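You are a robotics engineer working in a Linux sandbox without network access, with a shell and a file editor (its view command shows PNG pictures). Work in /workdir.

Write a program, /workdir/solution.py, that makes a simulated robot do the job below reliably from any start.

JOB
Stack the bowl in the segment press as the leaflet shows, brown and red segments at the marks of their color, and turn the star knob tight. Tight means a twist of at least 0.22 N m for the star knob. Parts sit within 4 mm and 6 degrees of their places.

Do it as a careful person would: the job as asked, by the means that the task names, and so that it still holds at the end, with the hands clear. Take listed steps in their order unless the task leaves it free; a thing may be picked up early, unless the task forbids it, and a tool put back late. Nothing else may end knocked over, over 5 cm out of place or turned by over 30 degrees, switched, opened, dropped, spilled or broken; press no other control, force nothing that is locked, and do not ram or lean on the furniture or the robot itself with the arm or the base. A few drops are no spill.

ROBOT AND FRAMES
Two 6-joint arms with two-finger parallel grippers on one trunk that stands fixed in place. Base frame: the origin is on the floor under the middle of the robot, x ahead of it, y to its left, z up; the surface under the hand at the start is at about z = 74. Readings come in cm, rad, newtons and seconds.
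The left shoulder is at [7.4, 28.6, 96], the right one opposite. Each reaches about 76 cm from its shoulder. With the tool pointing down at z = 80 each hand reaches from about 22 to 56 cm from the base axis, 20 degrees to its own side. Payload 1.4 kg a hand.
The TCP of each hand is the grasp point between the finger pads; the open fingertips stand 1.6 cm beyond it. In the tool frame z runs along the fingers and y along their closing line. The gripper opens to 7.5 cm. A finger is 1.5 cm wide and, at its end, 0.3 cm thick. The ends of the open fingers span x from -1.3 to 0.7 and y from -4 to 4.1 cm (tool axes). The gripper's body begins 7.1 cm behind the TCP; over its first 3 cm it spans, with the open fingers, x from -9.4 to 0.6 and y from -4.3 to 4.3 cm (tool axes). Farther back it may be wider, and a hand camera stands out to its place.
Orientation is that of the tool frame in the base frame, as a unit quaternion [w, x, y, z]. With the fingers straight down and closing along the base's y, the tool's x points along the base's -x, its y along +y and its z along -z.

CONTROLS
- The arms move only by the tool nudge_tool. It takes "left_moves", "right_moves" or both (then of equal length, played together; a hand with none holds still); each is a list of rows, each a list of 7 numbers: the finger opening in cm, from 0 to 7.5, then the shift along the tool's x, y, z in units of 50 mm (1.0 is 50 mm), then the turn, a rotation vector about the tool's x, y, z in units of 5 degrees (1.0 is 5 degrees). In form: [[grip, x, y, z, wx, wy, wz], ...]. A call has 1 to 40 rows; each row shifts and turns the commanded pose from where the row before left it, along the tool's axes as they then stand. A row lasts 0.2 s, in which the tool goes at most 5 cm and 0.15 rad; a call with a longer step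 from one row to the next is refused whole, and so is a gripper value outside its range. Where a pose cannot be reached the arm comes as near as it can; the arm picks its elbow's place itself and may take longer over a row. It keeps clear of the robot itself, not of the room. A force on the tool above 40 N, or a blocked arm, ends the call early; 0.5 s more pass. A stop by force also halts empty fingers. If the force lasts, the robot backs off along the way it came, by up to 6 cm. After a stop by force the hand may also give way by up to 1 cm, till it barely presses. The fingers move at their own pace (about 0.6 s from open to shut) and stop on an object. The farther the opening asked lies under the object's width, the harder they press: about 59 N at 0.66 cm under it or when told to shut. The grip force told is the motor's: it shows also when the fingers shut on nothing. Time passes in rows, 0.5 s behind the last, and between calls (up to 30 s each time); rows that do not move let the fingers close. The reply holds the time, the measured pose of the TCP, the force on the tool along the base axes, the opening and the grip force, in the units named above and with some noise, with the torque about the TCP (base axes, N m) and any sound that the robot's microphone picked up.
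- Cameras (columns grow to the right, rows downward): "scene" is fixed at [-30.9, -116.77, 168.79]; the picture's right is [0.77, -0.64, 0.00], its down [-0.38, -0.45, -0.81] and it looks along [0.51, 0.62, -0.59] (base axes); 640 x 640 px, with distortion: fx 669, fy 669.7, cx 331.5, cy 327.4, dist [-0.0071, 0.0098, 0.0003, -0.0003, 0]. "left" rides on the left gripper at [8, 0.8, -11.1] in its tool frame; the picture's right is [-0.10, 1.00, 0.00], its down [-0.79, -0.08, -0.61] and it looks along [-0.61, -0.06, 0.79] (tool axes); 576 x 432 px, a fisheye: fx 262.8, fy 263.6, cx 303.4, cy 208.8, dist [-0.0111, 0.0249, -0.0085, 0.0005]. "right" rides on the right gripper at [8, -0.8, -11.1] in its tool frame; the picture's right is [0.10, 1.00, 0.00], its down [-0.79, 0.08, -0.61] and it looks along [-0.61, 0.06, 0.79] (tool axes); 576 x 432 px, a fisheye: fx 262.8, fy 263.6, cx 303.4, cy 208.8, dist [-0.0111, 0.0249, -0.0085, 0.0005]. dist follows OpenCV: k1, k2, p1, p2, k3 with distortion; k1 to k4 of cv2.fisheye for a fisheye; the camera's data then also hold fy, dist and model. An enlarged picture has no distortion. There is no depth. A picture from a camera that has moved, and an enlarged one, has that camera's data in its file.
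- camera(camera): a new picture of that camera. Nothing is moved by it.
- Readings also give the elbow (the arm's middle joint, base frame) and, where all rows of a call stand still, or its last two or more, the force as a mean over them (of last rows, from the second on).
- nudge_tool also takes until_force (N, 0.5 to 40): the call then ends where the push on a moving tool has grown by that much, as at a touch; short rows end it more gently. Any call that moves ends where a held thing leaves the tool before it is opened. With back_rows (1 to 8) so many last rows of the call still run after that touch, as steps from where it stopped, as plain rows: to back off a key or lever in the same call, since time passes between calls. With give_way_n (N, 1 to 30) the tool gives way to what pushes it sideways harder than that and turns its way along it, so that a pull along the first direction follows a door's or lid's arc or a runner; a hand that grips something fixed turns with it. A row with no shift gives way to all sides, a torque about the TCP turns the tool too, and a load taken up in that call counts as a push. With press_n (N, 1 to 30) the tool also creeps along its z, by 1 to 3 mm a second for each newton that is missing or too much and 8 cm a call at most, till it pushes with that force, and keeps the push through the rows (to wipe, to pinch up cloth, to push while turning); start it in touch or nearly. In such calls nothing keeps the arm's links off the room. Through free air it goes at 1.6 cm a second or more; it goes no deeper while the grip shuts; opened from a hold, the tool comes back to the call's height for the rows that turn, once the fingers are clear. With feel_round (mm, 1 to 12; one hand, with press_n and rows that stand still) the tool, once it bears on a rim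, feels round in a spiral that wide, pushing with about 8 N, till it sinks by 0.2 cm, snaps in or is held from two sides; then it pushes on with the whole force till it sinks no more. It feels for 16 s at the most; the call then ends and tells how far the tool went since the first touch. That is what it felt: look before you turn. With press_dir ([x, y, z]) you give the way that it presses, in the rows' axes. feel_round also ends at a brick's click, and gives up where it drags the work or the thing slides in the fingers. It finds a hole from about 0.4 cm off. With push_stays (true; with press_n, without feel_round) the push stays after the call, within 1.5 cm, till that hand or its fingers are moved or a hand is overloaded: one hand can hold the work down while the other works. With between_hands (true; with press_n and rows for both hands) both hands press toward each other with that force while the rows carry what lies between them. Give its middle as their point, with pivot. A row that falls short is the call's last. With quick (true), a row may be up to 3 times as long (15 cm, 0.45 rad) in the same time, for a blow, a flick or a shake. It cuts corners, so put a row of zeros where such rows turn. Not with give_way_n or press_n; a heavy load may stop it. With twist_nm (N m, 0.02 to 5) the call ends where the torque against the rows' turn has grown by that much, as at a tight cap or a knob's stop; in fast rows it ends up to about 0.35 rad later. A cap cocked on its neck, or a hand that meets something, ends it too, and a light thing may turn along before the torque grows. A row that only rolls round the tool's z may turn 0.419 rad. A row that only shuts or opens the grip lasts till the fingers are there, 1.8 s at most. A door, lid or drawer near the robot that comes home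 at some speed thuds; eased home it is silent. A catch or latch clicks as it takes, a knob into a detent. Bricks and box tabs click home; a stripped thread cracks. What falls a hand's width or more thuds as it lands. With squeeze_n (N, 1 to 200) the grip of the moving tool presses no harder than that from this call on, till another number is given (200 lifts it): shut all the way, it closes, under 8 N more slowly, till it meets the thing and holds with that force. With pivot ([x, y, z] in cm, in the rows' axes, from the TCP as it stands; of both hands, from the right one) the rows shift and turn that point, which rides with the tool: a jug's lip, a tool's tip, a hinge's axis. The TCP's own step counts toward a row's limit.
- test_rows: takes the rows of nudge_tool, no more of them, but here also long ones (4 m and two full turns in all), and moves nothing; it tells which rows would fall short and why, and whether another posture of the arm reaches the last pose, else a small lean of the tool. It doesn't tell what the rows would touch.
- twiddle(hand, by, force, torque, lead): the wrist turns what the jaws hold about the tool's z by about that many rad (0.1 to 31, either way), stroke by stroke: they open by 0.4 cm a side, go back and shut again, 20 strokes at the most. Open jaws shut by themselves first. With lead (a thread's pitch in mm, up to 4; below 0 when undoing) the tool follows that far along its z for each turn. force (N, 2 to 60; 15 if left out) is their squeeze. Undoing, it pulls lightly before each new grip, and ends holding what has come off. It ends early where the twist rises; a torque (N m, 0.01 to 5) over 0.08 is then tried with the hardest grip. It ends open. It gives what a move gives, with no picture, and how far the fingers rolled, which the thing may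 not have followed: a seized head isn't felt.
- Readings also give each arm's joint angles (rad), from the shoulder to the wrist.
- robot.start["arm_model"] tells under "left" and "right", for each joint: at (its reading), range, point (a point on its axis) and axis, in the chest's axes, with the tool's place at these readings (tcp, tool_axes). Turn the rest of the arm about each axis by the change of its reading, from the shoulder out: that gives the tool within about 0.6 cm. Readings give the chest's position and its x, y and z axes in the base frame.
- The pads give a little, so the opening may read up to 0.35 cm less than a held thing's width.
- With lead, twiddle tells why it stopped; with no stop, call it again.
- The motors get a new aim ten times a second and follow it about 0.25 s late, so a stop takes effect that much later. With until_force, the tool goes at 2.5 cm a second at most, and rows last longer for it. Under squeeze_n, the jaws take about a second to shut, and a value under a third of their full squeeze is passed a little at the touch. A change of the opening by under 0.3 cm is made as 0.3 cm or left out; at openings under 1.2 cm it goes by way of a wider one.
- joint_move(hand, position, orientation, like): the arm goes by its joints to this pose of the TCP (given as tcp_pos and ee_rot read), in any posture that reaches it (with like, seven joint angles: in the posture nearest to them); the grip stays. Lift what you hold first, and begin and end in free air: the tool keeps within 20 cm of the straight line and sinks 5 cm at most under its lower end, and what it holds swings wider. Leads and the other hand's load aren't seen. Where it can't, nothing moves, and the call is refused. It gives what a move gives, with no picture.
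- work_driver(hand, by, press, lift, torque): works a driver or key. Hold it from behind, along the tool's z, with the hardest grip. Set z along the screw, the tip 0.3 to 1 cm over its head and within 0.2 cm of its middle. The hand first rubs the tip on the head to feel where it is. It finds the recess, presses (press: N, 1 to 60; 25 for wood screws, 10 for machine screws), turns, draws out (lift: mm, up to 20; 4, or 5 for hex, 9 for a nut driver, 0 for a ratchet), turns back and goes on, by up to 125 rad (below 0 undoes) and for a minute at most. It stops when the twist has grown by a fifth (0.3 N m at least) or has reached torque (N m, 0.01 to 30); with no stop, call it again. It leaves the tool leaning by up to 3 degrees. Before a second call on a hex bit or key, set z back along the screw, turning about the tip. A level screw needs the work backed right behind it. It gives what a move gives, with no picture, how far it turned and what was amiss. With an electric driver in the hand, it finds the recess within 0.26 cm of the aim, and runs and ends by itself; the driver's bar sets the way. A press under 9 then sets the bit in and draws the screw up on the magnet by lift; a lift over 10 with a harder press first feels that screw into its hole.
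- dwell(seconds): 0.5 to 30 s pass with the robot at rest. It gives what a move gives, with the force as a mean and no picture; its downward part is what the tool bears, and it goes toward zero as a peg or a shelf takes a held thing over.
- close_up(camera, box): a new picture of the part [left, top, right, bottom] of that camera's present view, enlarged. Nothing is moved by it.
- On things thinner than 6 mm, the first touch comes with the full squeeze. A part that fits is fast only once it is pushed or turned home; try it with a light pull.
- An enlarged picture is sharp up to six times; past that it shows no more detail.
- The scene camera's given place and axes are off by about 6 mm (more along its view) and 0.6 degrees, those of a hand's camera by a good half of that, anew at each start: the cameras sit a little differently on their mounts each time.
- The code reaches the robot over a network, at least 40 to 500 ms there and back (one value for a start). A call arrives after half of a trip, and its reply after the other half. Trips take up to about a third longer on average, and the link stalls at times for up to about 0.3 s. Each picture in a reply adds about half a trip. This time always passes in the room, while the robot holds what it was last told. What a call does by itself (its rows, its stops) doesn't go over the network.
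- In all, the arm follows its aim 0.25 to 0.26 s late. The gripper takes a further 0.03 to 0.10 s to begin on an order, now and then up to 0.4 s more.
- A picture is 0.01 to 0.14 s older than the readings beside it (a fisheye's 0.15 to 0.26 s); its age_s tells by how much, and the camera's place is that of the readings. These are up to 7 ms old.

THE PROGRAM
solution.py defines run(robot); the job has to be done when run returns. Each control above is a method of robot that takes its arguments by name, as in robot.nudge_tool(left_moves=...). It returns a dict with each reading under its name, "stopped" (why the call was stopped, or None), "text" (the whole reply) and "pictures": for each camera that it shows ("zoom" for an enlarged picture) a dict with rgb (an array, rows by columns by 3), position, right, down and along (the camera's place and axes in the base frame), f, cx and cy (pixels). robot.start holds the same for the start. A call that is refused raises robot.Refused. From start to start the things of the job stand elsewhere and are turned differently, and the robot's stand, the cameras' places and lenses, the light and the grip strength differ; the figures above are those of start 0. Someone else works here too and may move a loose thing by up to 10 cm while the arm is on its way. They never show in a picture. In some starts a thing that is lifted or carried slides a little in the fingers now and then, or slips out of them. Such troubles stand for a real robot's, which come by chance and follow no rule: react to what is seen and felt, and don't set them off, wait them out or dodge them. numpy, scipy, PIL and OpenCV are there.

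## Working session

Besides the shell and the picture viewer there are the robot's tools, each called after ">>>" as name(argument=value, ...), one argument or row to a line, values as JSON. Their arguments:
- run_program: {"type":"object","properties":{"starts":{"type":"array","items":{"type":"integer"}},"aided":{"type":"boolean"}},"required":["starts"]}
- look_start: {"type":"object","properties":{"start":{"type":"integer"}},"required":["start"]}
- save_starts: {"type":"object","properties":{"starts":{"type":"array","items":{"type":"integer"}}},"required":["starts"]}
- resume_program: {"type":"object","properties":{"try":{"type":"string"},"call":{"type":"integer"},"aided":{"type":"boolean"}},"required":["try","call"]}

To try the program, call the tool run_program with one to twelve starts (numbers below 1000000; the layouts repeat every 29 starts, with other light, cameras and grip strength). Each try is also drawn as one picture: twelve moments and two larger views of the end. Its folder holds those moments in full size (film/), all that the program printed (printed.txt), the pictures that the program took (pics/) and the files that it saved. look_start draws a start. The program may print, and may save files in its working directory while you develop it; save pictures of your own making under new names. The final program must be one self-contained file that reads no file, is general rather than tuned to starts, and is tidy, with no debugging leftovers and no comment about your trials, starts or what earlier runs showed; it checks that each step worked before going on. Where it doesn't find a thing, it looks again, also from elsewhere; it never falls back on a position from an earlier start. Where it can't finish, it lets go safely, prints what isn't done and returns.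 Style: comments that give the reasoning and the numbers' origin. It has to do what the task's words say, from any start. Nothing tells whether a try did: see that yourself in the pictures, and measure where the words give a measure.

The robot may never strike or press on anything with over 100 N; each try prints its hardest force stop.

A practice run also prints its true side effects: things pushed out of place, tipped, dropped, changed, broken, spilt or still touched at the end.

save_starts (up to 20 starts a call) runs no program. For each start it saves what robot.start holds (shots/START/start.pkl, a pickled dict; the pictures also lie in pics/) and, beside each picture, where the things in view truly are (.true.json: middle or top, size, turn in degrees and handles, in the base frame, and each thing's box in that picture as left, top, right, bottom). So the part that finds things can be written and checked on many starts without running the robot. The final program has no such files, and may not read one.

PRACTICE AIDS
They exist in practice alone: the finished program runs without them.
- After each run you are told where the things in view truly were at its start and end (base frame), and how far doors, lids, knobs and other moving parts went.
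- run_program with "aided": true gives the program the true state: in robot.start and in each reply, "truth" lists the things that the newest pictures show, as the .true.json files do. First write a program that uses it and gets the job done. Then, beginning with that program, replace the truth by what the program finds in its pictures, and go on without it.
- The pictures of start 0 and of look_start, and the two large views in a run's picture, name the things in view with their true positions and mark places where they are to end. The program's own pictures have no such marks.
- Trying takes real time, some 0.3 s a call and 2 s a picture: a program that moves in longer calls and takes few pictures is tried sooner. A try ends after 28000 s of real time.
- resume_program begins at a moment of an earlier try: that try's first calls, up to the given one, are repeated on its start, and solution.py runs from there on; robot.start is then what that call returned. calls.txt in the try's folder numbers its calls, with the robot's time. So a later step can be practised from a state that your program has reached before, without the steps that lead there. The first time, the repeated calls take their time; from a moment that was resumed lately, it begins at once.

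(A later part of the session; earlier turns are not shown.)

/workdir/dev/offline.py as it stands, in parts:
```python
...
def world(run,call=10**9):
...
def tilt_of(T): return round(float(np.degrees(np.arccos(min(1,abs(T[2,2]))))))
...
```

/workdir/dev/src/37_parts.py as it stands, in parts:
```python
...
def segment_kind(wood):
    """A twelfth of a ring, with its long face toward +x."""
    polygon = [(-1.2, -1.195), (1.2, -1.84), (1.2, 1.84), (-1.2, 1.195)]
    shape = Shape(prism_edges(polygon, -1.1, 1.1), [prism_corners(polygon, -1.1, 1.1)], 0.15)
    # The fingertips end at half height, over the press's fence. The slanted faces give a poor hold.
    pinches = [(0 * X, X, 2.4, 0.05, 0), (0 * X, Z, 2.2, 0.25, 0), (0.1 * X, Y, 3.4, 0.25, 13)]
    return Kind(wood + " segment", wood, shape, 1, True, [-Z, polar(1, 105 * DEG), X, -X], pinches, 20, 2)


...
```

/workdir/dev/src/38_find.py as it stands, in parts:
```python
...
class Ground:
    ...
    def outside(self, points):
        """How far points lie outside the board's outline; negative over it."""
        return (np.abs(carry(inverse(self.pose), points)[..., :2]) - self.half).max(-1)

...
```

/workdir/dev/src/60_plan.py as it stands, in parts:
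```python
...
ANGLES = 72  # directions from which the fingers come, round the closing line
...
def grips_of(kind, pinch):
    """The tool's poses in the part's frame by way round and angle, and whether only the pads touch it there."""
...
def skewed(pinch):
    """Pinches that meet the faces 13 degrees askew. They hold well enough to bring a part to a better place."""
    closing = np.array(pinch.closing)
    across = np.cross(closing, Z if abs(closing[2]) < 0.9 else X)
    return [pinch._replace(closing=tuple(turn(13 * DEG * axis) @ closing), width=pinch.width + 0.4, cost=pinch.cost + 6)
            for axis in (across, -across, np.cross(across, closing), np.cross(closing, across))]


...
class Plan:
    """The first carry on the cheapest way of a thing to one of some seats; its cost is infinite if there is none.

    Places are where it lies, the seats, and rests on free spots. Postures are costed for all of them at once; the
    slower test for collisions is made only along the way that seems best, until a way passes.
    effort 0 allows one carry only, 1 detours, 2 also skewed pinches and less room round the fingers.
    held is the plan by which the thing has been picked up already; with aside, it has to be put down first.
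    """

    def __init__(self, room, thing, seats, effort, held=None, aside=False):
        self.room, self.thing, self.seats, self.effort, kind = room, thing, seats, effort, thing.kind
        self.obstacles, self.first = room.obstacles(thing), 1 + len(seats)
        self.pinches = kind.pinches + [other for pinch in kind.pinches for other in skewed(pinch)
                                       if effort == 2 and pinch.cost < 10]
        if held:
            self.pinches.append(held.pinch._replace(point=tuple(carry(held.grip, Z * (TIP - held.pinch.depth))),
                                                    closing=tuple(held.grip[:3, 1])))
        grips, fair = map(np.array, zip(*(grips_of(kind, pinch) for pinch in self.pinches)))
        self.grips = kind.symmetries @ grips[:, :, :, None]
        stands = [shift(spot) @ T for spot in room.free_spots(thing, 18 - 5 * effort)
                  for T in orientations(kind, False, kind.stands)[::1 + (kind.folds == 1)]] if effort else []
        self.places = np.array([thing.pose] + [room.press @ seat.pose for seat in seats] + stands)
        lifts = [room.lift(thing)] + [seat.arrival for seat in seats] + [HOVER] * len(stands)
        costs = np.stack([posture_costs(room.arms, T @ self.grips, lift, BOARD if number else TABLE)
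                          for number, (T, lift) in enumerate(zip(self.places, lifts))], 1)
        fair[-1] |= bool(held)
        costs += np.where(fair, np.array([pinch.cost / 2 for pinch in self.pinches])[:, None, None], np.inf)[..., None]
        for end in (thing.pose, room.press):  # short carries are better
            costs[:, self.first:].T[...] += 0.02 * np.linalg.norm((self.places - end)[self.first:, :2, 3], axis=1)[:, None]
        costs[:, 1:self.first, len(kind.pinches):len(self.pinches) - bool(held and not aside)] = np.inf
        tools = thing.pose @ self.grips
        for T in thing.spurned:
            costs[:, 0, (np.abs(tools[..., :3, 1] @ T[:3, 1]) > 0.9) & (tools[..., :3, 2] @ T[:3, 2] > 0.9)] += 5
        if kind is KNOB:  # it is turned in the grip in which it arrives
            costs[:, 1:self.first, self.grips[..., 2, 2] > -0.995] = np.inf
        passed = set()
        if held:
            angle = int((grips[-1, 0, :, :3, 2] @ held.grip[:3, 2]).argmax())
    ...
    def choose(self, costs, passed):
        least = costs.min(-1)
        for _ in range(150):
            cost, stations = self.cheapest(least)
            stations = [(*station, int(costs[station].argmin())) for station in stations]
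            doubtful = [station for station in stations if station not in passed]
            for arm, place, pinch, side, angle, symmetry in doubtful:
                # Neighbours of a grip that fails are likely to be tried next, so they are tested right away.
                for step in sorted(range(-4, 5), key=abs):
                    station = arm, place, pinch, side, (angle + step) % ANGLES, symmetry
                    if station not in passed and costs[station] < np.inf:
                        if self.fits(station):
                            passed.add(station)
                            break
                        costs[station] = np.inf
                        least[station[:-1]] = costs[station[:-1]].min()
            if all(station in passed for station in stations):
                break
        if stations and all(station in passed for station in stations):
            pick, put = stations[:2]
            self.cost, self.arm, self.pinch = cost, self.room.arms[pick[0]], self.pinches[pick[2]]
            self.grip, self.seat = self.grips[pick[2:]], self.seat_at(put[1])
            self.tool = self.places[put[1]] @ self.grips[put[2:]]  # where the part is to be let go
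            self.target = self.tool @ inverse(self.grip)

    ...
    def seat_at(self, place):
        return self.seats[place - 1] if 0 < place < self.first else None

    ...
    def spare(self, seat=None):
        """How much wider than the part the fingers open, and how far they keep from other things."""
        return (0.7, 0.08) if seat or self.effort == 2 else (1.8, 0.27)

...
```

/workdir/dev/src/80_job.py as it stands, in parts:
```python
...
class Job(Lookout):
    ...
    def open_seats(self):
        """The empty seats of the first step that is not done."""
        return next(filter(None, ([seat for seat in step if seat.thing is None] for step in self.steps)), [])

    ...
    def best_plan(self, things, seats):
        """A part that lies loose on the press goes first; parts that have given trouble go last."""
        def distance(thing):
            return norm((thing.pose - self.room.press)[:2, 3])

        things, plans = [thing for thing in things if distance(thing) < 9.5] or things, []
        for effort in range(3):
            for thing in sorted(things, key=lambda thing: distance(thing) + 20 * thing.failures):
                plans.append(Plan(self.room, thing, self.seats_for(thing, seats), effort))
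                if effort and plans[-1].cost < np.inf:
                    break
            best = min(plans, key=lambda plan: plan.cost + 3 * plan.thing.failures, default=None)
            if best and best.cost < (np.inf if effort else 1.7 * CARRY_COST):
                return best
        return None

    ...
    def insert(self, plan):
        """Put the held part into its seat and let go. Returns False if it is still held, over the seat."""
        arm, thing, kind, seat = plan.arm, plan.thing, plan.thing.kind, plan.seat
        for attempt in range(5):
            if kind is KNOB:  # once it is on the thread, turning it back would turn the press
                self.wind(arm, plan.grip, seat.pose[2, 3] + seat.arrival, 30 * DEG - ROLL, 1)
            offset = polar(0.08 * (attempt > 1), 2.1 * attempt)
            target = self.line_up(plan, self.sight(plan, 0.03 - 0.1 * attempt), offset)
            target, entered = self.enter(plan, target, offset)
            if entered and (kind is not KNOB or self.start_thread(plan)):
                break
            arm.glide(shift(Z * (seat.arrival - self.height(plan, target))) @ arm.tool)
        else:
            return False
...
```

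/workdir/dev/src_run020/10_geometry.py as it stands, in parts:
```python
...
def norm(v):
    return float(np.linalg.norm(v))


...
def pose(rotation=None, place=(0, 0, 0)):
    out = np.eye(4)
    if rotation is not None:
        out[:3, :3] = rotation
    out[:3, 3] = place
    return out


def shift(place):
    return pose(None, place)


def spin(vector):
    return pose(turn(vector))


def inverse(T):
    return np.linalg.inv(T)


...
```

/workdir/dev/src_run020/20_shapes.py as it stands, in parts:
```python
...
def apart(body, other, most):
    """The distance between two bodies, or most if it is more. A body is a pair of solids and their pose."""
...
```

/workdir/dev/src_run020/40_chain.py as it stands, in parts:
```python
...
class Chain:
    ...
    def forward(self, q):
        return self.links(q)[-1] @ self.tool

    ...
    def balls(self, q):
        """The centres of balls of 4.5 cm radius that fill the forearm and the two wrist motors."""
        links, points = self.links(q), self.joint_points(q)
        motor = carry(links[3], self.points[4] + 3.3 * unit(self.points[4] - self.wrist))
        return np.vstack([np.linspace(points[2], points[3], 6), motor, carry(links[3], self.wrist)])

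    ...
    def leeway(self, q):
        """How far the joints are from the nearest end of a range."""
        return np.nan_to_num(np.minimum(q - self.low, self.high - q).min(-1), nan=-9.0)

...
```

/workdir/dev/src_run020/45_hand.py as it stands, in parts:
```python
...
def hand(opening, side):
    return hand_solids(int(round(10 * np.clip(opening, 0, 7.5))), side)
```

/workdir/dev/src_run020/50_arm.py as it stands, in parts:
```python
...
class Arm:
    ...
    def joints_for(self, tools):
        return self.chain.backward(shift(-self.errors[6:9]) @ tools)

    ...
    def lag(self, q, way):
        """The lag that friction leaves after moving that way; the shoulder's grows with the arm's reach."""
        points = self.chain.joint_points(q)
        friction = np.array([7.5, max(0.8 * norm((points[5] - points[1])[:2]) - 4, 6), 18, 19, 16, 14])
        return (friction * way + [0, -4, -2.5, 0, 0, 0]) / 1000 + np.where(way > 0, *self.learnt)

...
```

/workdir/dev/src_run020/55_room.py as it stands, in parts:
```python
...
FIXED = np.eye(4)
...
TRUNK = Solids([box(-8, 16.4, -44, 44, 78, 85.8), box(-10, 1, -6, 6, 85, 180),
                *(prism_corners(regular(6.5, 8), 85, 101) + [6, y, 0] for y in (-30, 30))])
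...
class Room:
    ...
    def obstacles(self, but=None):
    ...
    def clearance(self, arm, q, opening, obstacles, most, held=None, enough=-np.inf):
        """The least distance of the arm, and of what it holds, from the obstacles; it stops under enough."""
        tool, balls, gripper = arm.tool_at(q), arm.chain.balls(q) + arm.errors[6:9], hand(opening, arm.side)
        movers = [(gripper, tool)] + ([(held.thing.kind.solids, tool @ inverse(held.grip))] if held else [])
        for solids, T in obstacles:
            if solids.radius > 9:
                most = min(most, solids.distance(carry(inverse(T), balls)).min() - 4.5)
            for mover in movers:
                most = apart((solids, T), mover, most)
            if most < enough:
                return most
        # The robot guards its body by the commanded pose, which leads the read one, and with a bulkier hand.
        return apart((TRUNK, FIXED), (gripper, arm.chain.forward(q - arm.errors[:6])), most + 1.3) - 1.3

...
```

```bash
cd /workdir/dev; cat > t_shelf.py <<'E'
from offline import *
import time
np.set_printoptions(suppress=True,linewidth=200,precision=1)
for run in sys.argv[1:]:
    job=world(run); room=job.room
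    seats=job.open_seats(); wanted=[t for t in room.things if t.seat is None and any(s.kind is t.kind for s in seats)]
    for t in wanted:
        print(run,t.kind.name,t.pose[:3,3],'X',t.pose[:3,0],'Z',t.pose[:3,2],'outside',room.ground.outside(t.pose[:3,3]),'board',room.ground.pose[:2,3],room.ground.half)
        print(' near',[(o.kind.name,o.pose[:3,3]) for o in room.things if o is not t and not o.lost and norm(o.pose[:3,3]-t.pose[:3,3])<9+o.kind.radius])
        obst=room.obstacles(t); kind=t.kind
        pinches=kind.pinches+[o for p in kind.pinches[:2] for o in skewed(p)]
        for pi,p in enumerate(pinches):
            grips,fair=grips_of(kind,p); res=[]
            for S in kind.symmetries:
              for side,a in np.ndindex(2,ANGLES):
                if not fair[side,a]: continue
                tool=t.pose@S@grips[side,a]
                if tool[2,2]>-.45: continue
                for arm in room.arms:
                    q=arm.joints_for(tool); lw=arm.leeway(q)
                    if not lw>0.04: continue
                    H=hand(p.width+.7,arm.side)
                    other=min(apart(o,(H,tool),3) for o in obst if o[0] is not TRUNK)
                    tr=apart((TRUNK,FIXED),(H,tool),3); gd=apart((TRUNK,FIXED),(H,arm.chain.forward(q-arm.errors[:6])),3)
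                    bl=TRUNK.distance(arm.chain.balls(q)+arm.errors[6:9]).min()-4.5
                    lw2=arm.leeway(arm.joints_for(shift(Z*4.5)@tool))
                    res.append((min(other,tr,gd,bl),arm.side,round(np.degrees(np.arccos(-tool[2,2]))),np.array([other,tr,gd,bl]),round(float(lw),2),round(float(lw2),2)))
            res.sort(key=lambda r:-r[0]); print('  pinch',pi,[r[1:] for r in res[:2]])
E
python3 t_shelf.py 22_32 22_55
```

```text
22_32 maple segment [19.2  2.8 77. ] X [ 0.9 -0.5 -0. ] Z [ 0. -0.  1.] outside -1.5679782210339042 board [ 38.  -19.9] [20.2 43.6]
 near []
  pinch 0 [('left', 35, array([1.1, 1. , 1.1, 5.9]), 0.38, 0.38), ('left', 35, array([1.1, 1. , 1.1, 5.9]), 0.38, 0.38)]
  pinch 1 []
  pinch 2 [('right', 52, array([0.8, 1.3, 1.7, 8.4]), 0.23, 0.23), ('right', 52, array([0.8, 1.3, 1.7, 8.4]), 0.23, 0.23)]
  pinch 3 [('left', 22, array([0.9, 0.7, 1.2, 6.6]), 0.25, 0.25), ('right', 22, array([0.9, 0.7, 1.2, 6.6]), 0.37, 0.24)]
  pinch 4 [('left', 22, array([0.9, 0.7, 1.2, 6.6]), 0.25, 0.25), ('right', 22, array([0.9, 0.7, 1.2, 6.6]), 0.37, 0.24)]
  pinch 5 [('left', 31, array([1.1, 1.2, 1.4, 7.7]), 0.6, 0.6), ('left', 26, array([1.2, 1.1, 1.4, 6.9]), 0.55, 0.55)]
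  pinch 6 [('left', 31, array([1.1, 1.2, 1.4, 7.7]), 0.6, 0.6), ('left', 26, array([1.2, 1.1, 1.4, 6.9]), 0.55, 0.55)]
  pinch 7 []
  pinch 8 []
  pinch 9 []
  pinch 10 []
22_55 maple segment [ 19.6 -14.   75.4] X [ 0. -0.  1.] Z [-0.5 -0.9 -0. ] outside 2.9966124897742787 board [ 43.1 -25.3] [20.4 43.5]
 near []
  pinch 0 []
  pinch 1 [('left', 5, array([0.9, 0.9, 1.3, 4. ]), 0.18, 0.09), ('left', 5, array([0.9, 0.9, 1.3, 4. ]), 0.18, 0.09)]
  pinch 2 [('right', 35, array([0.1, 0.9, 0.3, 5.5]), 0.53, 0.4), ('right', 35, array([0.1, 0.9, 0.3, 5.5]), 0.53, 0.4)]
  pinch 3 []
  pinch 4 []
  pinch 5 []
  pinch 6 []
  pinch 7 [('left', 16, array([0.5, 0.7, 1.3, 7.1]), 0.36, 0.3), ('right', 16, array([0.5, 1.1, 0.5, 7.1]), 0.75, 0.76)]
  pinch 8 [('left', 16, array([0.5, 0.7, 1.3, 7.1]), 0.36, 0.3), ('right', 16, array([0.5, 1.1, 0.5, 7.1]), 0.75, 0.76)]
  pinch 9 [('left', 10, array([ 1.1, -1.4, -1.1,  3.6]), 0.7, 0.57), ('left', 10, array([ 1.1, -1.4, -1.1,  3.6]), 0.7, 0.57)]
  pinch 10 [('right', 30, array([ 0.2, -1.2, -1.3,  2.9]), 0.28, 0.28), ('right', 30, array([ 0.2, -1.2, -1.3,  2.9]), 0.28, 0.28)]
```

```bash
cd /workdir/dev; cp -r src src_run022; python3 - <<'E'
import re
def sub(f,a,b):
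    s=open('src/'+f).read(); assert s.count(a)==1,(f,a,s.count(a)); open('src/'+f,'w').write(s.replace(a,b))
sub('55_room.py','''        # The robot guards its body by the commanded pose, which leads the read one, and with a bulkier hand.
        return apart((TRUNK, FIXED), (gripper, arm.chain.forward(q - arm.errors[:6])), most + 1.3) - 1.3''',
'''        # The robot guards its body by the commanded pose, which leads the read one by the joints' lag.
        return apart((TRUNK, FIXED), (gripper, arm.chain.forward(q - arm.errors[:6])), most + 0.6) - 0.6''')
sub('37_parts.py','''    # The fingertips end at half height, over the press's fence. The slanted faces give a poor hold.
    pinches = [(0 * X, X, 2.4, 0.05, 0), (0 * X, Z, 2.2, 0.25, 0), (0.1 * X, Y, 3.4, 0.25, 13)]''',
'''    # The fingertips end at half height, over the press's fence. The slanted faces give a poor hold.
    pinches = [(0 * X, X, 2.4, 0.05, 0), (0 * X, Z, 2.2, 0.25, 0), (0 * X, X, 2.4, -0.4, 4), (0 * X, Z, 2.2, -0.4, 4),
               (0.1 * X, Y, 3.4, 0.25, 13)]''')
sub('60_plan.py','''        self.pinches = kind.pinches + [other for pinch in kind.pinches for other in skewed(pinch)
                                       if effort == 2 and pinch.cost < 10]''',
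'''        self.pinches = [pinch for pinch in kind.pinches if pinch.cost < 10 or effort == 3]
        square = len(self.pinches)
        self.pinches += [other for pinch in self.pinches for other in skewed(pinch) if effort > 1 and pinch.cost < 4]''')
sub('60_plan.py','len(kind.pinches):len(self.pinches) - bool','square:len(self.pinches) - bool')
sub('60_plan.py','18 - 5 * effort)','13 if effort == 1 else 8)')
sub('60_plan.py','seat or self.effort == 2 else','seat or self.effort > 1 else')
sub('60_plan.py','''    effort 0 allows one carry only, 1 detours, 2 also skewed pinches and less room round the fingers.
''','''    effort 0 allows one carry only, 1 detours, 2 also skewed pinches and less room round the fingers, and 3 the
    pinches that give a poor hold.
''')
sub('60_plan.py','''            pick, put = stations[:2]
''','''            pick, put = stations[:2]
            self.stations = stations
''')
sub('80_job.py','''        for effort in range(3):
            for thing in sorted''','''        for effort in range(4):
            for thing in sorted''')
sub('80_job.py','''        arm, thing, kind, seat = plan.arm, plan.thing, plan.thing.kind, plan.seat
        for attempt in range(5):''','''        arm, thing, kind, seat = plan.arm, plan.thing, plan.thing.kind, plan.seat
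        if (arm.tool @ inverse(plan.grip))[2, 2] < 0:  # either side will do, but heights count along the part's z
            plan.grip = spin(X * np.pi) @ plan.grip
        for attempt in range(5):''')
E
cat > t_case.py <<'E'
"""python3 t_case.py RUN:CALL[:x,y] ..: the whole way planned for the hardest wanted thing (or the one near x,y)"""
from offline import *
import time
np.set_printoptions(suppress=True,linewidth=200,precision=1)
def lean(T): return round(float(np.degrees(np.arccos(min(1,-T[2,2])))))
def way(p):
    out=[]
    for st in p.stations:
        T=p.places[st[1]]; out.append(f"{'LR'[st[0]]}{'seat' if p.seat_at(st[1]) else T[:2,3].round().astype(int)}t{tilt_of(T)}p{st[2]}l{lean(T@p.grips[st[2:]])}")
    return ' '.join(out)
if __name__=='__main__':
  for a in sys.argv[1:]:
    run,call,*xy=a.split(':'); job=world(run,int(call)); room=job.room
    seats=job.open_seats(); wanted=[t for t in room.things if t.seat is None and not t.lost and any(s.kind is t.kind for s in seats)]
    if xy: wanted=[min(wanted,key=lambda t:norm(t.pose[:2,3]-np.array(xy[0].split(','),float)))]
    for t in wanted:
        t.spurned=[]; t.failures=0
        t0=time.time(); p=job.best_plan([t],seats)
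        print(a,t.kind.name,t.pose[:3,3],'down',-t.pose[2,:3],f'out {room.ground.outside(t.pose[:3,3]):.1f}','NOPLAN' if p is None else f'e{p.effort} c{p.cost:.0f} {way(p)}',f'{time.time()-t0:.0f}s',flush=True)
E
python3 t_case.py 22_32:9999 22_55:9999 22_34:225:43,24 22_35:613:24,-5 22_37:593:39,26 22_39:232:50,26 22_39:532:26,1 22_46:228:40,26 22_47:539:30,5 22_50:290:25,17 22_53:218:30,11 17_7:158:38,73 22_32:249:19,14 22_32:446:20,-3 22_54:252:20,20
```

```text
22_32:9999 maple segment [19.2  2.8 77. ] down [ 0.  0. -1.] out -1.6 e2 c16 R[19  3]t2p2l16 Rseatt0p2l15 3s
22_55:9999 maple segment [ 19.6 -14.   75.4] down [-1. -0.  0.] out 3.0 e1 c49 L[ 20 -14]t90p1l5 L[34  9]t90p1l50 L[34  9]t90p2l47 Lseatt0p2l45 2s
22_34:225:43,24 padauk segment [43.1 24.6 75.5] down [-1.  0.  0.] out 2.9 e1 c44 L[43 25]t90p1l25 L[41 16]t90p1l30 R[41 16]t90p2l38 Rseatt0p2l55 1s
22_35:613:24,-5 maple segment [24.  -4.8 75.6] down [ 1. -0. -0.] out 3.1 e2 c57 L[24 -5]t90p10l44 L[32 17]t90p10l42 L[32 17]t90p2l47 Lseatt0p2l45 4s
22_37:593:39,26 padauk segment [39.1 26.1 75.1] down [1. 0. 0.] out 2.8 e2 c50 L[39 26]t90p1l45 L[44 17]t90p1l40 R[44 17]t90p2l42 Rseatt0p2l50 2s
22_39:232:50,26 padauk segment [50.  26.5 74.7] down [ 1.  0. -0.] out 2.8 e1 c54 L[50 27]t89p3l50 L[40 12]t90p3l35 R[40 12]t90p2l47 Rseatt0p2l45 1s
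22_39:532:26,1 maple segment [26.1  1.3 75.4] down [ 1.  0. -0.] out 2.3 e2 c53 L[26  1]t89p1l45 L[34 -3]t90p1l40 L[34 -3]t90p0l38 L[34 -3]t0p0l35 R[34 -3]t0p0l0 Rseatt0p0l0 3s
22_46:228:40,26 padauk segment [39.8 25.9 75.3] down [ 1. -0. -0.] out 2.7 e1 c50 L[40 26]t90p1l54 L[41 13]t90p1l30 R[41 13]t90p2l47 Rseatt0p2l45 1s
22_47:539:30,5 maple segment [30.   5.6 75.4] down [ 1. -0. -0.] out 2.6 e1 c53 R[30  6]t89p3l45 R[38 -4]t90p3l40 L[38 -4]t90p2l47 Lseatt0p2l45 1s
22_50:290:25,17 padauk segment [24.9 17.4 75.2] down [ 1. -0. -0.] out 3.1 e2 c59 L[25 17]t90p3l36 L[33 13]t90p3l50 L[33 13]t90p0l38 L[33 13]t0p0l35 R[33 13]t0p0l5 Rseatt0p0l5 3s
22_53:218:30,11 walnut segment [30.4 11.5 75.5] down [-1.  0.  0.] out 2.7 e1 c44 L[30 12]t90p1l25 L[40 17]t90p1l30 L[40 17]t90p2l47 Lseatt0p2l45 1s
17_7:158:38,73 padauk segment [38.2 72.9 76.8] down [-0. -0. -1.] out -0.8 e2 c29 L[38 73]t1p4l14 L[33 62]t0p4l13 L[33 62]t0p0l0 Lseatt0p0l0 1s
22_32:249:19,14 walnut segment [19.  13.9 77.7] down [-0.  -0.1 -1. ] out -1.5 e2 c23 L[19 14]t4p0l18 L[24 11]t0p0l15 R[24 11]t0p0l0 Rseatt0p0l0 3s
22_32:446:20,-3 maple segment [19.8 -2.9 76.9] down [ 0. -0. -1.] out -2.1 e2 c18 R[20 -3]t1p2l16 Rseatt0p2l15 3s
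22_54:252:20,20 padauk segment [20.2 19.7 75.2] down [-0.2  1.   0. ] out 2.7 e1 c48 L[20 20]t89p3l14 L[28 12]t90p3l15 L[28 12]t90p0l38 L[28 12]t0p0l35 R[28 12]t0p0l5 Rseatt0p0l5 2s
```

```bash
cd /workdir/dev; python3 - <<'E'
def sub(f,a,b):
    s=open('src/'+f).read(); assert s.count(a)==1,(f,a,s.count(a)); open('src/'+f,'w').write(s.replace(a,b))
sub('37_parts.py','-0.4, 4), (0 * X, Z, 2.2, -0.4, 4)','-0.4, 6), (0 * X, Z, 2.2, -0.4, 6)')
sub('60_plan.py','''        square = len(self.pinches)
''','')
sub('60_plan.py','effort > 1 and pinch.cost < 4]','effort > 1 and pinch.cost < 6]')
sub('60_plan.py','''        costs[:, 1:self.first, square:len(self.pinches) - bool(held and not aside)] = np.inf
''','''        unfit = [pinch.cost >= 6 for pinch in self.pinches]  # for going into the press
        costs[:, 1:self.first, unfit[:-1] + [aside] if held else unfit] = np.inf
''')
E
python3 t_case.py 22_32:9999 22_55:9999 22_34:225:43,24 22_35:613:24,-5 22_37:593:39,26 22_39:232:50,26 22_39:532:26,1 22_46:228:40,26 22_47:539:30,5 22_50:290:25,17 22_53:218:30,11 17_7:158:38,73 22_32:249:19,14 22_32:446:20,-3 22_54:252:20,20; awk '$1>485' ../runs/022_start46/trace.txt | cut -c1-170 | head -70
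```

```text
22_32:9999 maple segment [19.2  2.8 77. ] down [ 0.  0. -1.] out -1.6 e2 c24 L[19  3]t2p0l25 L[23  4]t0p0l15 R[23  4]t0p0l0 Rseatt0p0l0 3s
22_55:9999 maple segment [ 19.6 -14.   75.4] down [-1. -0.  0.] out 3.0 e1 c52 L[ 20 -14]t90p1l5 L[28 -7]t90p1l50 R[28 -7]t90p0l38 R[28 -7]t0p0l35 R[28 -7]t0p0l0 Rseatt0p0l0 1s
22_34:225:43,24 padauk segment [43.1 24.6 75.5] down [-1.  0.  0.] out 2.9 e1 c49 L[43 25]t90p1l25 L[39 10]t90p1l30 R[39 10]t90p0l38 R[48 -3]t0p0l35 R[48 -3]t0p0l0 Rseatt0p0l0 1s
22_35:613:24,-5 maple segment [24.  -4.8 75.6] down [ 1. -0. -0.] out 3.1 e2 c60 L[24 -5]t90p10l44 L[38 16]t90p10l42 L[38 16]t90p0l42 L[32 -2]t0p0l30 R[32 -2]t0p0l0 Rseatt0p0l0 4s
22_37:593:39,26 padauk segment [39.1 26.1 75.1] down [1. 0. 0.] out 2.8 e2 c58 L[39 26]t90p1l45 L[43 11]t90p1l40 L[43 11]t90p0l38 L[43 11]t0p0l35 R[43 11]t0p0l25 Rseatt0p0l25 2s
22_39:232:50,26 padauk segment [50.  26.5 74.7] down [ 1.  0. -0.] out 2.8 e1 c61 L[50 27]t89p3l40 L[47 19]t90p3l45 L[47 19]t90p0l38 L[32  4]t0p0l35 R[32  4]t0p0l0 Rseatt0p0l0 1s
22_39:532:26,1 maple segment [26.1  1.3 75.4] down [ 1.  0. -0.] out 2.3 e2 c53 L[26  1]t89p1l45 L[34 -3]t90p1l40 L[34 -3]t90p0l38 L[34 -3]t0p0l35 R[34 -3]t0p0l0 Rseatt0p0l0 2s
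22_46:228:40,26 padauk segment [39.8 25.9 75.3] down [ 1. -0. -0.] out 2.7 e1 c54 L[40 26]t90p1l44 L[36 17]t90p1l40 R[36 17]t90p0l38 R[33 -5]t0p0l35 R[33 -5]t0p0l0 Rseatt0p0l0 1s
22_47:539:30,5 maple segment [30.   5.6 75.4] down [ 1. -0. -0.] out 2.6 e1 c59 R[30  6]t89p3l45 R[38 -4]t90p3l40 L[38 -4]t90p0l38 L[38 -4]t0p0l35 R[38 -4]t0p0l0 Rseatt0p0l0 1s
22_50:290:25,17 padauk segment [24.9 17.4 75.2] down [ 1. -0. -0.] out 3.1 e2 c61 L[25 17]t90p3l36 L[33 13]t90p3l50 L[33 13]t90p0l38 L[33 13]t0p0l35 R[33 13]t0p0l5 Rseatt0p0l5 2s
22_53:218:30,11 walnut segment [30.4 11.5 75.5] down [-1.  0.  0.] out 2.7 e1 c49 L[30 12]t90p1l30 L[37 10]t90p1l25 L[37 10]t90p0l38 L[37 10]t0p0l35 R[37 10]t0p0l15 Rseatt0p0l15 1s
17_7:158:38,73 padauk segment [38.2 72.9 76.8] down [-0. -0. -1.] out -0.8 e2 c29 L[38 73]t1p4l14 L[33 62]t0p4l13 L[33 62]t0p0l0 Lseatt0p0l0 1s
22_32:249:19,14 walnut segment [19.  13.9 77.7] down [-0.  -0.1 -1. ] out -1.5 e2 c23 L[19 14]t4p0l18 L[24 11]t0p0l15 R[24 11]t0p0l0 Rseatt0p0l0 3s
22_32:446:20,-3 maple segment [19.8 -2.9 76.9] down [ 0. -0. -1.] out -2.1 e2 c25 R[20 -3]t1p0l16 R[27 -2]t0p0l15 R[27 -2]t0p0l0 Rseatt0p0l0 3s
22_54:252:20,20 padauk segment [20.2 19.7 75.2] down [-0.2  1.   0. ] out 2.7 e1 c50 L[20 20]t89p3l14 L[28 12]t90p3l15 L[28 12]t90p0l38 L[28 12]t0p0l35 R[28 12]t0p0l5 Rseatt0p0l5 1s
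 486.2 z85   step [-1.   0.5 -3.4 -0.1 -0.2  0.1] [-2.1 -0.9  3. ]
 487.9 z85   step [-0.9  0.  -1.  -0.  -0.4  0.1] [-1.9 -0.4  3.3]
 487.9 z86 down [-1.  -0.1 -1.1 -0.  -0.3  0.2]
 493.0 z87 LEFT padauk segment [ 0.5  0.2  0.2 -0.1 -0.4 -0.1] 0.93 96
 493.0 z87 PLAN [call 228] padauk segment [39.8 25.9 75.3] t90 lean 35 pinch 2 left -> [32.9 -5.2] t20 effort 1 lean 35 cost 43 cpu 38 wall 566
 493.0 z87    narrow right [ 39.4 -13.3  85.1] [ 21.3 -50.8 104.2]
 508.0 z88    refit TARGET padauk segment [39.8 25.9 75.3] 0.88 [-1.3 -2.7 -0.  -0.1  0.6 -0.3]
 518.9 z88    !! nudge_tool  stopped in row 6 (left hand): the held thing left the tool
 523.8 z88 SLIPPED 0.0 [39.9 26.2 80.5]
 527.7 z88 HUNT padauk segment [39.8 25.5 79.6] False
 533.2 z89   -> [39.3 25.7 75.4]
 533.2 z89 PLAN [call 242] padauk segment [39.3 25.7 75.4] t90 lean 40 pinch 2 left -> [34.6 11.3] t20 effort 1 lean 30 cost 44 cpu 40 wall 588
 540.5 z90    refit TARGET padauk segment [39.3 25.7 75.4] 0.8 [ -1.4 -11.9   6.8 -33.4 -24.7 -70.7]
 540.5 z90 PICK FAILED 5.24
 540.5 z90 PLAN [call 246] padauk segment [39.1 24.5 76.1] t87 lean 22 pinch 1 left -> [40.6 12.8] t90 effort 1 lean 25 cost 47 cpu 42 wall 594
 551.6 z91    refit TARGET padauk segment [39.1 24.5 76.1] 0.96 [ 4.9 11.9 -6.5 33.2 24.4 70.8]
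 551.6 z91    level left 2.22 2.08
 551.6 z91 PICK FAILED 4.05
 551.6 z91 PLAN [call 248] padauk segment [39.6 25.7 75.4] t90 lean 40 pinch 2 left -> [34.6 11.3] t20 effort 1 lean 30 cost 44 cpu 43 wall 601
 562.1 z92    refit TARGET padauk segment [39.6 25.7 75.4] 0.78 [ -4.4 -12.1   7.6 -33.5 -24.8 -70.5]
 562.1 z92 PICK FAILED 5.24
 562.1 z92 PLAN [call 250] padauk segment [39.2 24.5 76.2] t86 lean 22 pinch 1 left -> [40.6 12.8] t90 effort 1 lean 25 cost 47 cpu 45 wall 608
 573.6 z93    refit TARGET padauk segment [39.2 24.5 76.2] 0.96 [ 4.4 12.8 -8.7 32.9 25.3 70.2]
 573.6 z93 PICK FAILED 4.05
 573.6 z93 PLAN [call 252] padauk segment [39.6 25.8 75.3] t89 lean 39 pinch 2 left -> [34.6 11.3] t20 effort 1 lean 30 cost 44 cpu 46 wall 616
 584.0 z94    refit TARGET padauk segment [39.6 25.8 75.3] 0.7 [ 2.3 -0.3 -0.5  0.9 -0.5 -0.6]
 599.2 z94 PICK FAILED 5.17
 599.2 z94 PLAN [call 262] padauk segment [39.8 25.7 75.3] t90 lean 35 pinch 2 left -> [32.9 -5.2] t20 effort 1 lean 35 cost 48 cpu 47 wall 628
 605.5 z95    refit TARGET padauk segment [39.8 25.7 75.3] 0.87 [ 3.7 -4.4  0.2  0.2  0.9 -0.6]
 616.8 z95    !! nudge_tool  stopped in row 5 (left hand): the held thing left the tool
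 621.5 z95 SLIPPED 0.0 [40.6 26.1 79.6]
 625.3 z95 HUNT padauk segment [40.4 25.3 78.6] False
 631.1 z96   -> [37.7 25.1 75.1]
 631.1 z96 PLAN [call 275] padauk segment [37.7 25.1 75.1] t90 lean 35 pinch 2 left -> [34.6 11.3] t20 effort 1 lean 35 cost 50 cpu 49 wall 645
 638.6 z97    refit TARGET padauk segment [37.7 25.1 75.1] 0.81 [ 4.8 -2.6  5.  48.7 63.2 40. ]
 638.6 z97 PICK FAILED 5.2
 638.6 z97 PLAN [call 279] padauk segment [38.2 24.8 75.6] t40 lean 14 pinch 0 left -> [32.9 -5.2] t15 effort 1 lean 15 cost 24 cpu 51 wall 650
 645.0 z98    refit TARGET padauk segment [38.2 24.8 75.6] 0.93 [ -8.1  -3.3   9.4 -35.5  21.6   4.3]
 645.0 z98 PICK FAILED 4.19
 653.9 z98 END cpu 51.63 wall 657.84
```

```bash
cd /workdir/dev; python3 crops.py 22_46 4 300 rest r=5 88 90 91 92 93 94 95 97 98; cat crops.py; cat src/30_view.py | sed -n 95,242p
```

```text
"""python3 crops.py RUN cols size z.. : the first rest/held fit of each view, enlarged, raw and drawn"""
from offline import *
run,cols,size=sys.argv[1],int(sys.argv[2]),int(sys.argv[3]); L=runlog(run); z=zoompaths(run); ims=[]; tag='rest'; R=None
for a in sys.argv[4:]:
    if a in('rest','held','left'): tag=a; continue
    if a.startswith('r='): R=float(a[2:]); continue
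    n=int(a); v=getview(run,n,L,z); f=[f for f in L if f['what']=='fit' and f['zoom']==n and f['tag']==tag][0]; k=KINDS[f['kind']]; T=v.pose@f['pose']; r=R or 2*k.radius
    s=v.towards(T[:3,3],r,150/r)
    for items in([],[(k.shape,T,(0,255,0))]):
        im=overlay(s,items,1,.7); cv2.putText(im,f'{n} s{f["score"]:.2f} m{f["match"]:.2f}',(3,14),0,.5,(255,255,0),1); ims.append(im)
sheet(ims,cols,size)
        return unit(np.concatenate([flat, np.ones_like(flat[..., :1])], -1)) @ self.pose[:3, :3].T

    def on_level(self, pixels, z):
        rays = self.rays(pixels)
        return self.eye + rays * ((z - self.eye[2]) / rays[..., 2:])

    def scale(self, point):
        """Pixels per cm at a point."""
        return self.f / max((point - self.eye) @ self.pose[:3, 2], 0.5)

    def shows(self, pixels, border=3):
        inside = ((pixels > border) & (pixels < self.size - 1 - border)).all(-1)
        index = np.clip(pixels, 0, self.size - 1).astype(int)
        return inside & (self.blind[index[..., 1], index[..., 0]] == 0)

    def silhouette(self, solids, T, first=None):
        """A mask of the solids, or of the first so many of them."""
        mask = np.zeros((self.size, self.size), np.uint8)
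        for corners in solids.corners[:first]:
            pixels = np.clip(self.project(carry(T, corners)), -4000, 4000)
            cv2.fillConvexPoly(mask, cv2.convexHull(np.round(pixels * 4).astype(np.int32)), 1, shift=2)
        return mask

    def contrast(self, pixels, normals):
        """How strong an edge with that normal is at those pixels; crossing edges count against it."""
        where = pixels.astype(np.float32)
        dx, dy = (cv2.remap(s, where, None, cv2.INTER_LINEAR) for s in self.slopes)
        nx, ny = normals[..., :1].astype(np.float32), normals[..., 1:].astype(np.float32)
        across, along = dx * nx + dy * ny, dy * nx - dx * ny
        return np.sqrt(np.maximum((across ** 2).sum(-1) - 2 * (along ** 2).sum(-1), 0))


class Outline:
    """The edge points of a posed shape that a view shows, with their normals in the picture."""

    def __init__(self, view, shape, T, hiders=(), most=700):
        index, outer = shape.visible(carry(inverse(T), view.eye))
        keep = view.shows(view.project(carry(T, shape.points[index])))
        for solids, where in hiders:
            back = inverse(where)
            keep &= ~solids.hides(carry(back @ T, shape.points[index]), carry(back, view.eye), 0.03)
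        stride = int(keep.sum()) // most + 1
        self.index, self.outer = index[keep][::stride], outer[keep][::stride]
        self.points = carry(T, shape.points[self.index])
        self.pixels = view.project(self.points)
        along = shape.along[self.index] @ T[:3, :3].T
        self.normals = unit(view.project(self.points + 0.01 * along) - self.pixels)[:, ::-1] * [1, -1]
        # The points of an edge that runs along the line of sight crowd together, so they count for less.
        self.weights = np.linalg.norm(np.cross(along, unit(self.points - view.eye)), axis=1) + 0.01
        self.view, self.origin = view, T[:3, 3]

    def __len__(self):
        return len(self.index)

    def jacobian(self):
        """How far each point moves along its normal for a step of the shape (see nudged)."""
        view = self.view
        local = (self.points - view.eye) @ view.pose[:3, :3]
        outward = -(self.normals * local[:, :2]).sum(1) / local[:, 2]
        push = (view.f / local[:, 2:] * np.c_[self.normals, outward]) @ view.pose[:3, :3].T
        return np.c_[push, np.cross(self.points - self.origin, push)]

    def edges(self, reach):
        """The picture's edges on each normal: their offsets in pixels, and weights from 0 to 1."""
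        offsets = np.arange(-reach - 1, reach + 2)
        pixels = self.pixels[:, None] + offsets[None, :, None] * self.normals[:, None]
        along = 2.0 * (self.normals[:, ::-1] * [1, -1])[:, None]
        strength = sum(self.view.contrast(pixels + k * along, self.normals[:, None]) for k in (-1, 0, 1)) / 3
        before, here, after = strength[:, :-2], strength[:, 1:-1], strength[:, 2:]
        peak = (here > before) & (here >= after) & self.view.shows(pixels[:, 1:-1])
        fine = 0.5 * (before - after) / np.minimum(before - 2 * here + after, -1e-6)
        # After the blur, a step of 10 % in tone rises by 0.025 a pixel; grain stays under half of that.
        return offsets[1:-1] + np.clip(fine, -0.5, 0.5), peak * here ** 2 / (here ** 2 + 0.02 ** 2) * (here > 0.006)


class Fit:
    """A pose found in a picture. match is the share of the visible edge points that lie on an edge."""

    def __init__(self, T, match=0.0, count=0, information=None):
        self.pose, self.match, self.count, self.information = T, match, count, information
        self.score = 0.0


def fit_edges(view, shape, guess, spread, reach=8, hiders=(), prior=None):
    """Pull a shape's edges onto the picture's, first softly from reach pixels away, then sharply.

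    spread (six values, as a step) tells how far the pose may be from prior, which is guess unless given.
    """
    T, prior = guess, guess if prior is None else prior
    stiffness = np.diag(1 / np.square(spread)) if np.ndim(spread) == 1 else np.linalg.inv(spread)
    widths = np.geomspace(max(reach / 2, 1.2), 0.9, 3 if reach < 8 else 4)
    for width in widths:
        outline = Outline(view, shape, T, hiders)
        if len(outline) < 12:
            return Fit(guess)
        offsets, weights = outline.edges(int(2.5 * width) + 2)
        J, step, pull = outline.jacobian(), np.zeros(6), gap(T, prior)
        # Neighbouring points share their errors, so all of them count as 40 independent ones at the most.
        share = min(1.0, 40 / len(outline)) / width ** 2
        for _ in range(8):
            near = weights * np.exp(-0.5 * ((offsets - (J @ step)[:, None]) / width) ** 2)
            total = near.sum(1)
            target = (near * offsets).sum(1) / np.maximum(total, 1e-9)
            trust = share * outline.weights * total / (total + 0.25)
            information = J.T @ (trust[:, None] * J)
            step = np.linalg.solve(information + stiffness, J.T @ (trust * target) + stiffness @ pull)
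        T = nudged(T, step)
    hits = (weights * (np.abs(offsets - (J @ step)[:, None]) < 1.6)).max(1)
    # One long edge fits almost anywhere, so the direction that fits worst counts as well.
    ways = np.round(np.arctan2(*outline.normals.T) / (np.pi / 4)) % 4
    shares = [outline.weights * (ways == way) / outline.weights.sum() for way in range(4)]
    worst = min(hits @ share / share.sum() for share in shares if share.sum() > 0.1)
    return Fit(T, float(0.6 * hits @ sum(shares) + 0.4 * worst), len(outline), information)


def edge_scores(outline, shifts, width):
    """The share of an outline that lies on the picture's edges, for each shift in pixels."""
    sectors = np.round(np.arctan2(outline.normals[:, 1], outline.normals[:, 0]) / (np.pi / 8)).astype(int) % 8
    scores = np.zeros(len(shifts))
    for sector in np.unique(sectors):
        where = (outline.pixels[sectors == sector][:, None] + shifts).astype(np.float32)
        scores += cv2.remap(outline.view.edge_map(sector, width), where, None, cv2.INTER_NEAREST).sum(0)
    return scores / max(len(outline), 1)


def square_grid(reach, step):
    line = step * np.arange(-(reach // step), reach // step + 1)
    return np.stack(np.meshgrid(line, line), -1).reshape(-1, 2)


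def swung(view, T, pixels):
    """T moved across the line of sight by so many pixels."""
    centre = view.project(T[:3, 3])
    return pose(T[:3, :3], view.eye + view.rays(centre + pixels) * norm(T[:3, 3] - view.eye))


def slide_onto_edges(view, shape, guess, reach, hiders=(), tries=3):
    """Poses within reach cm across the line of sight at which the shape's edges fit best."""
    pixel_reach = reach * view.scale(guess[:3, 3])
    step = max(2, int(pixel_reach / 25))
    shifts = square_grid(pixel_reach, step)
    scores = edge_scores(Outline(view, shape, guess, hiders, most=220), shifts, step // 2 * 2 + 3)
    found = []
    for _ in range(tries):
        best = shifts[scores.argmax()]
        scores[np.linalg.norm(shifts - best, axis=1) < max(8, pixel_reach / 6)] = -1
        found.append(swung(view, guess, best))
    return found
```

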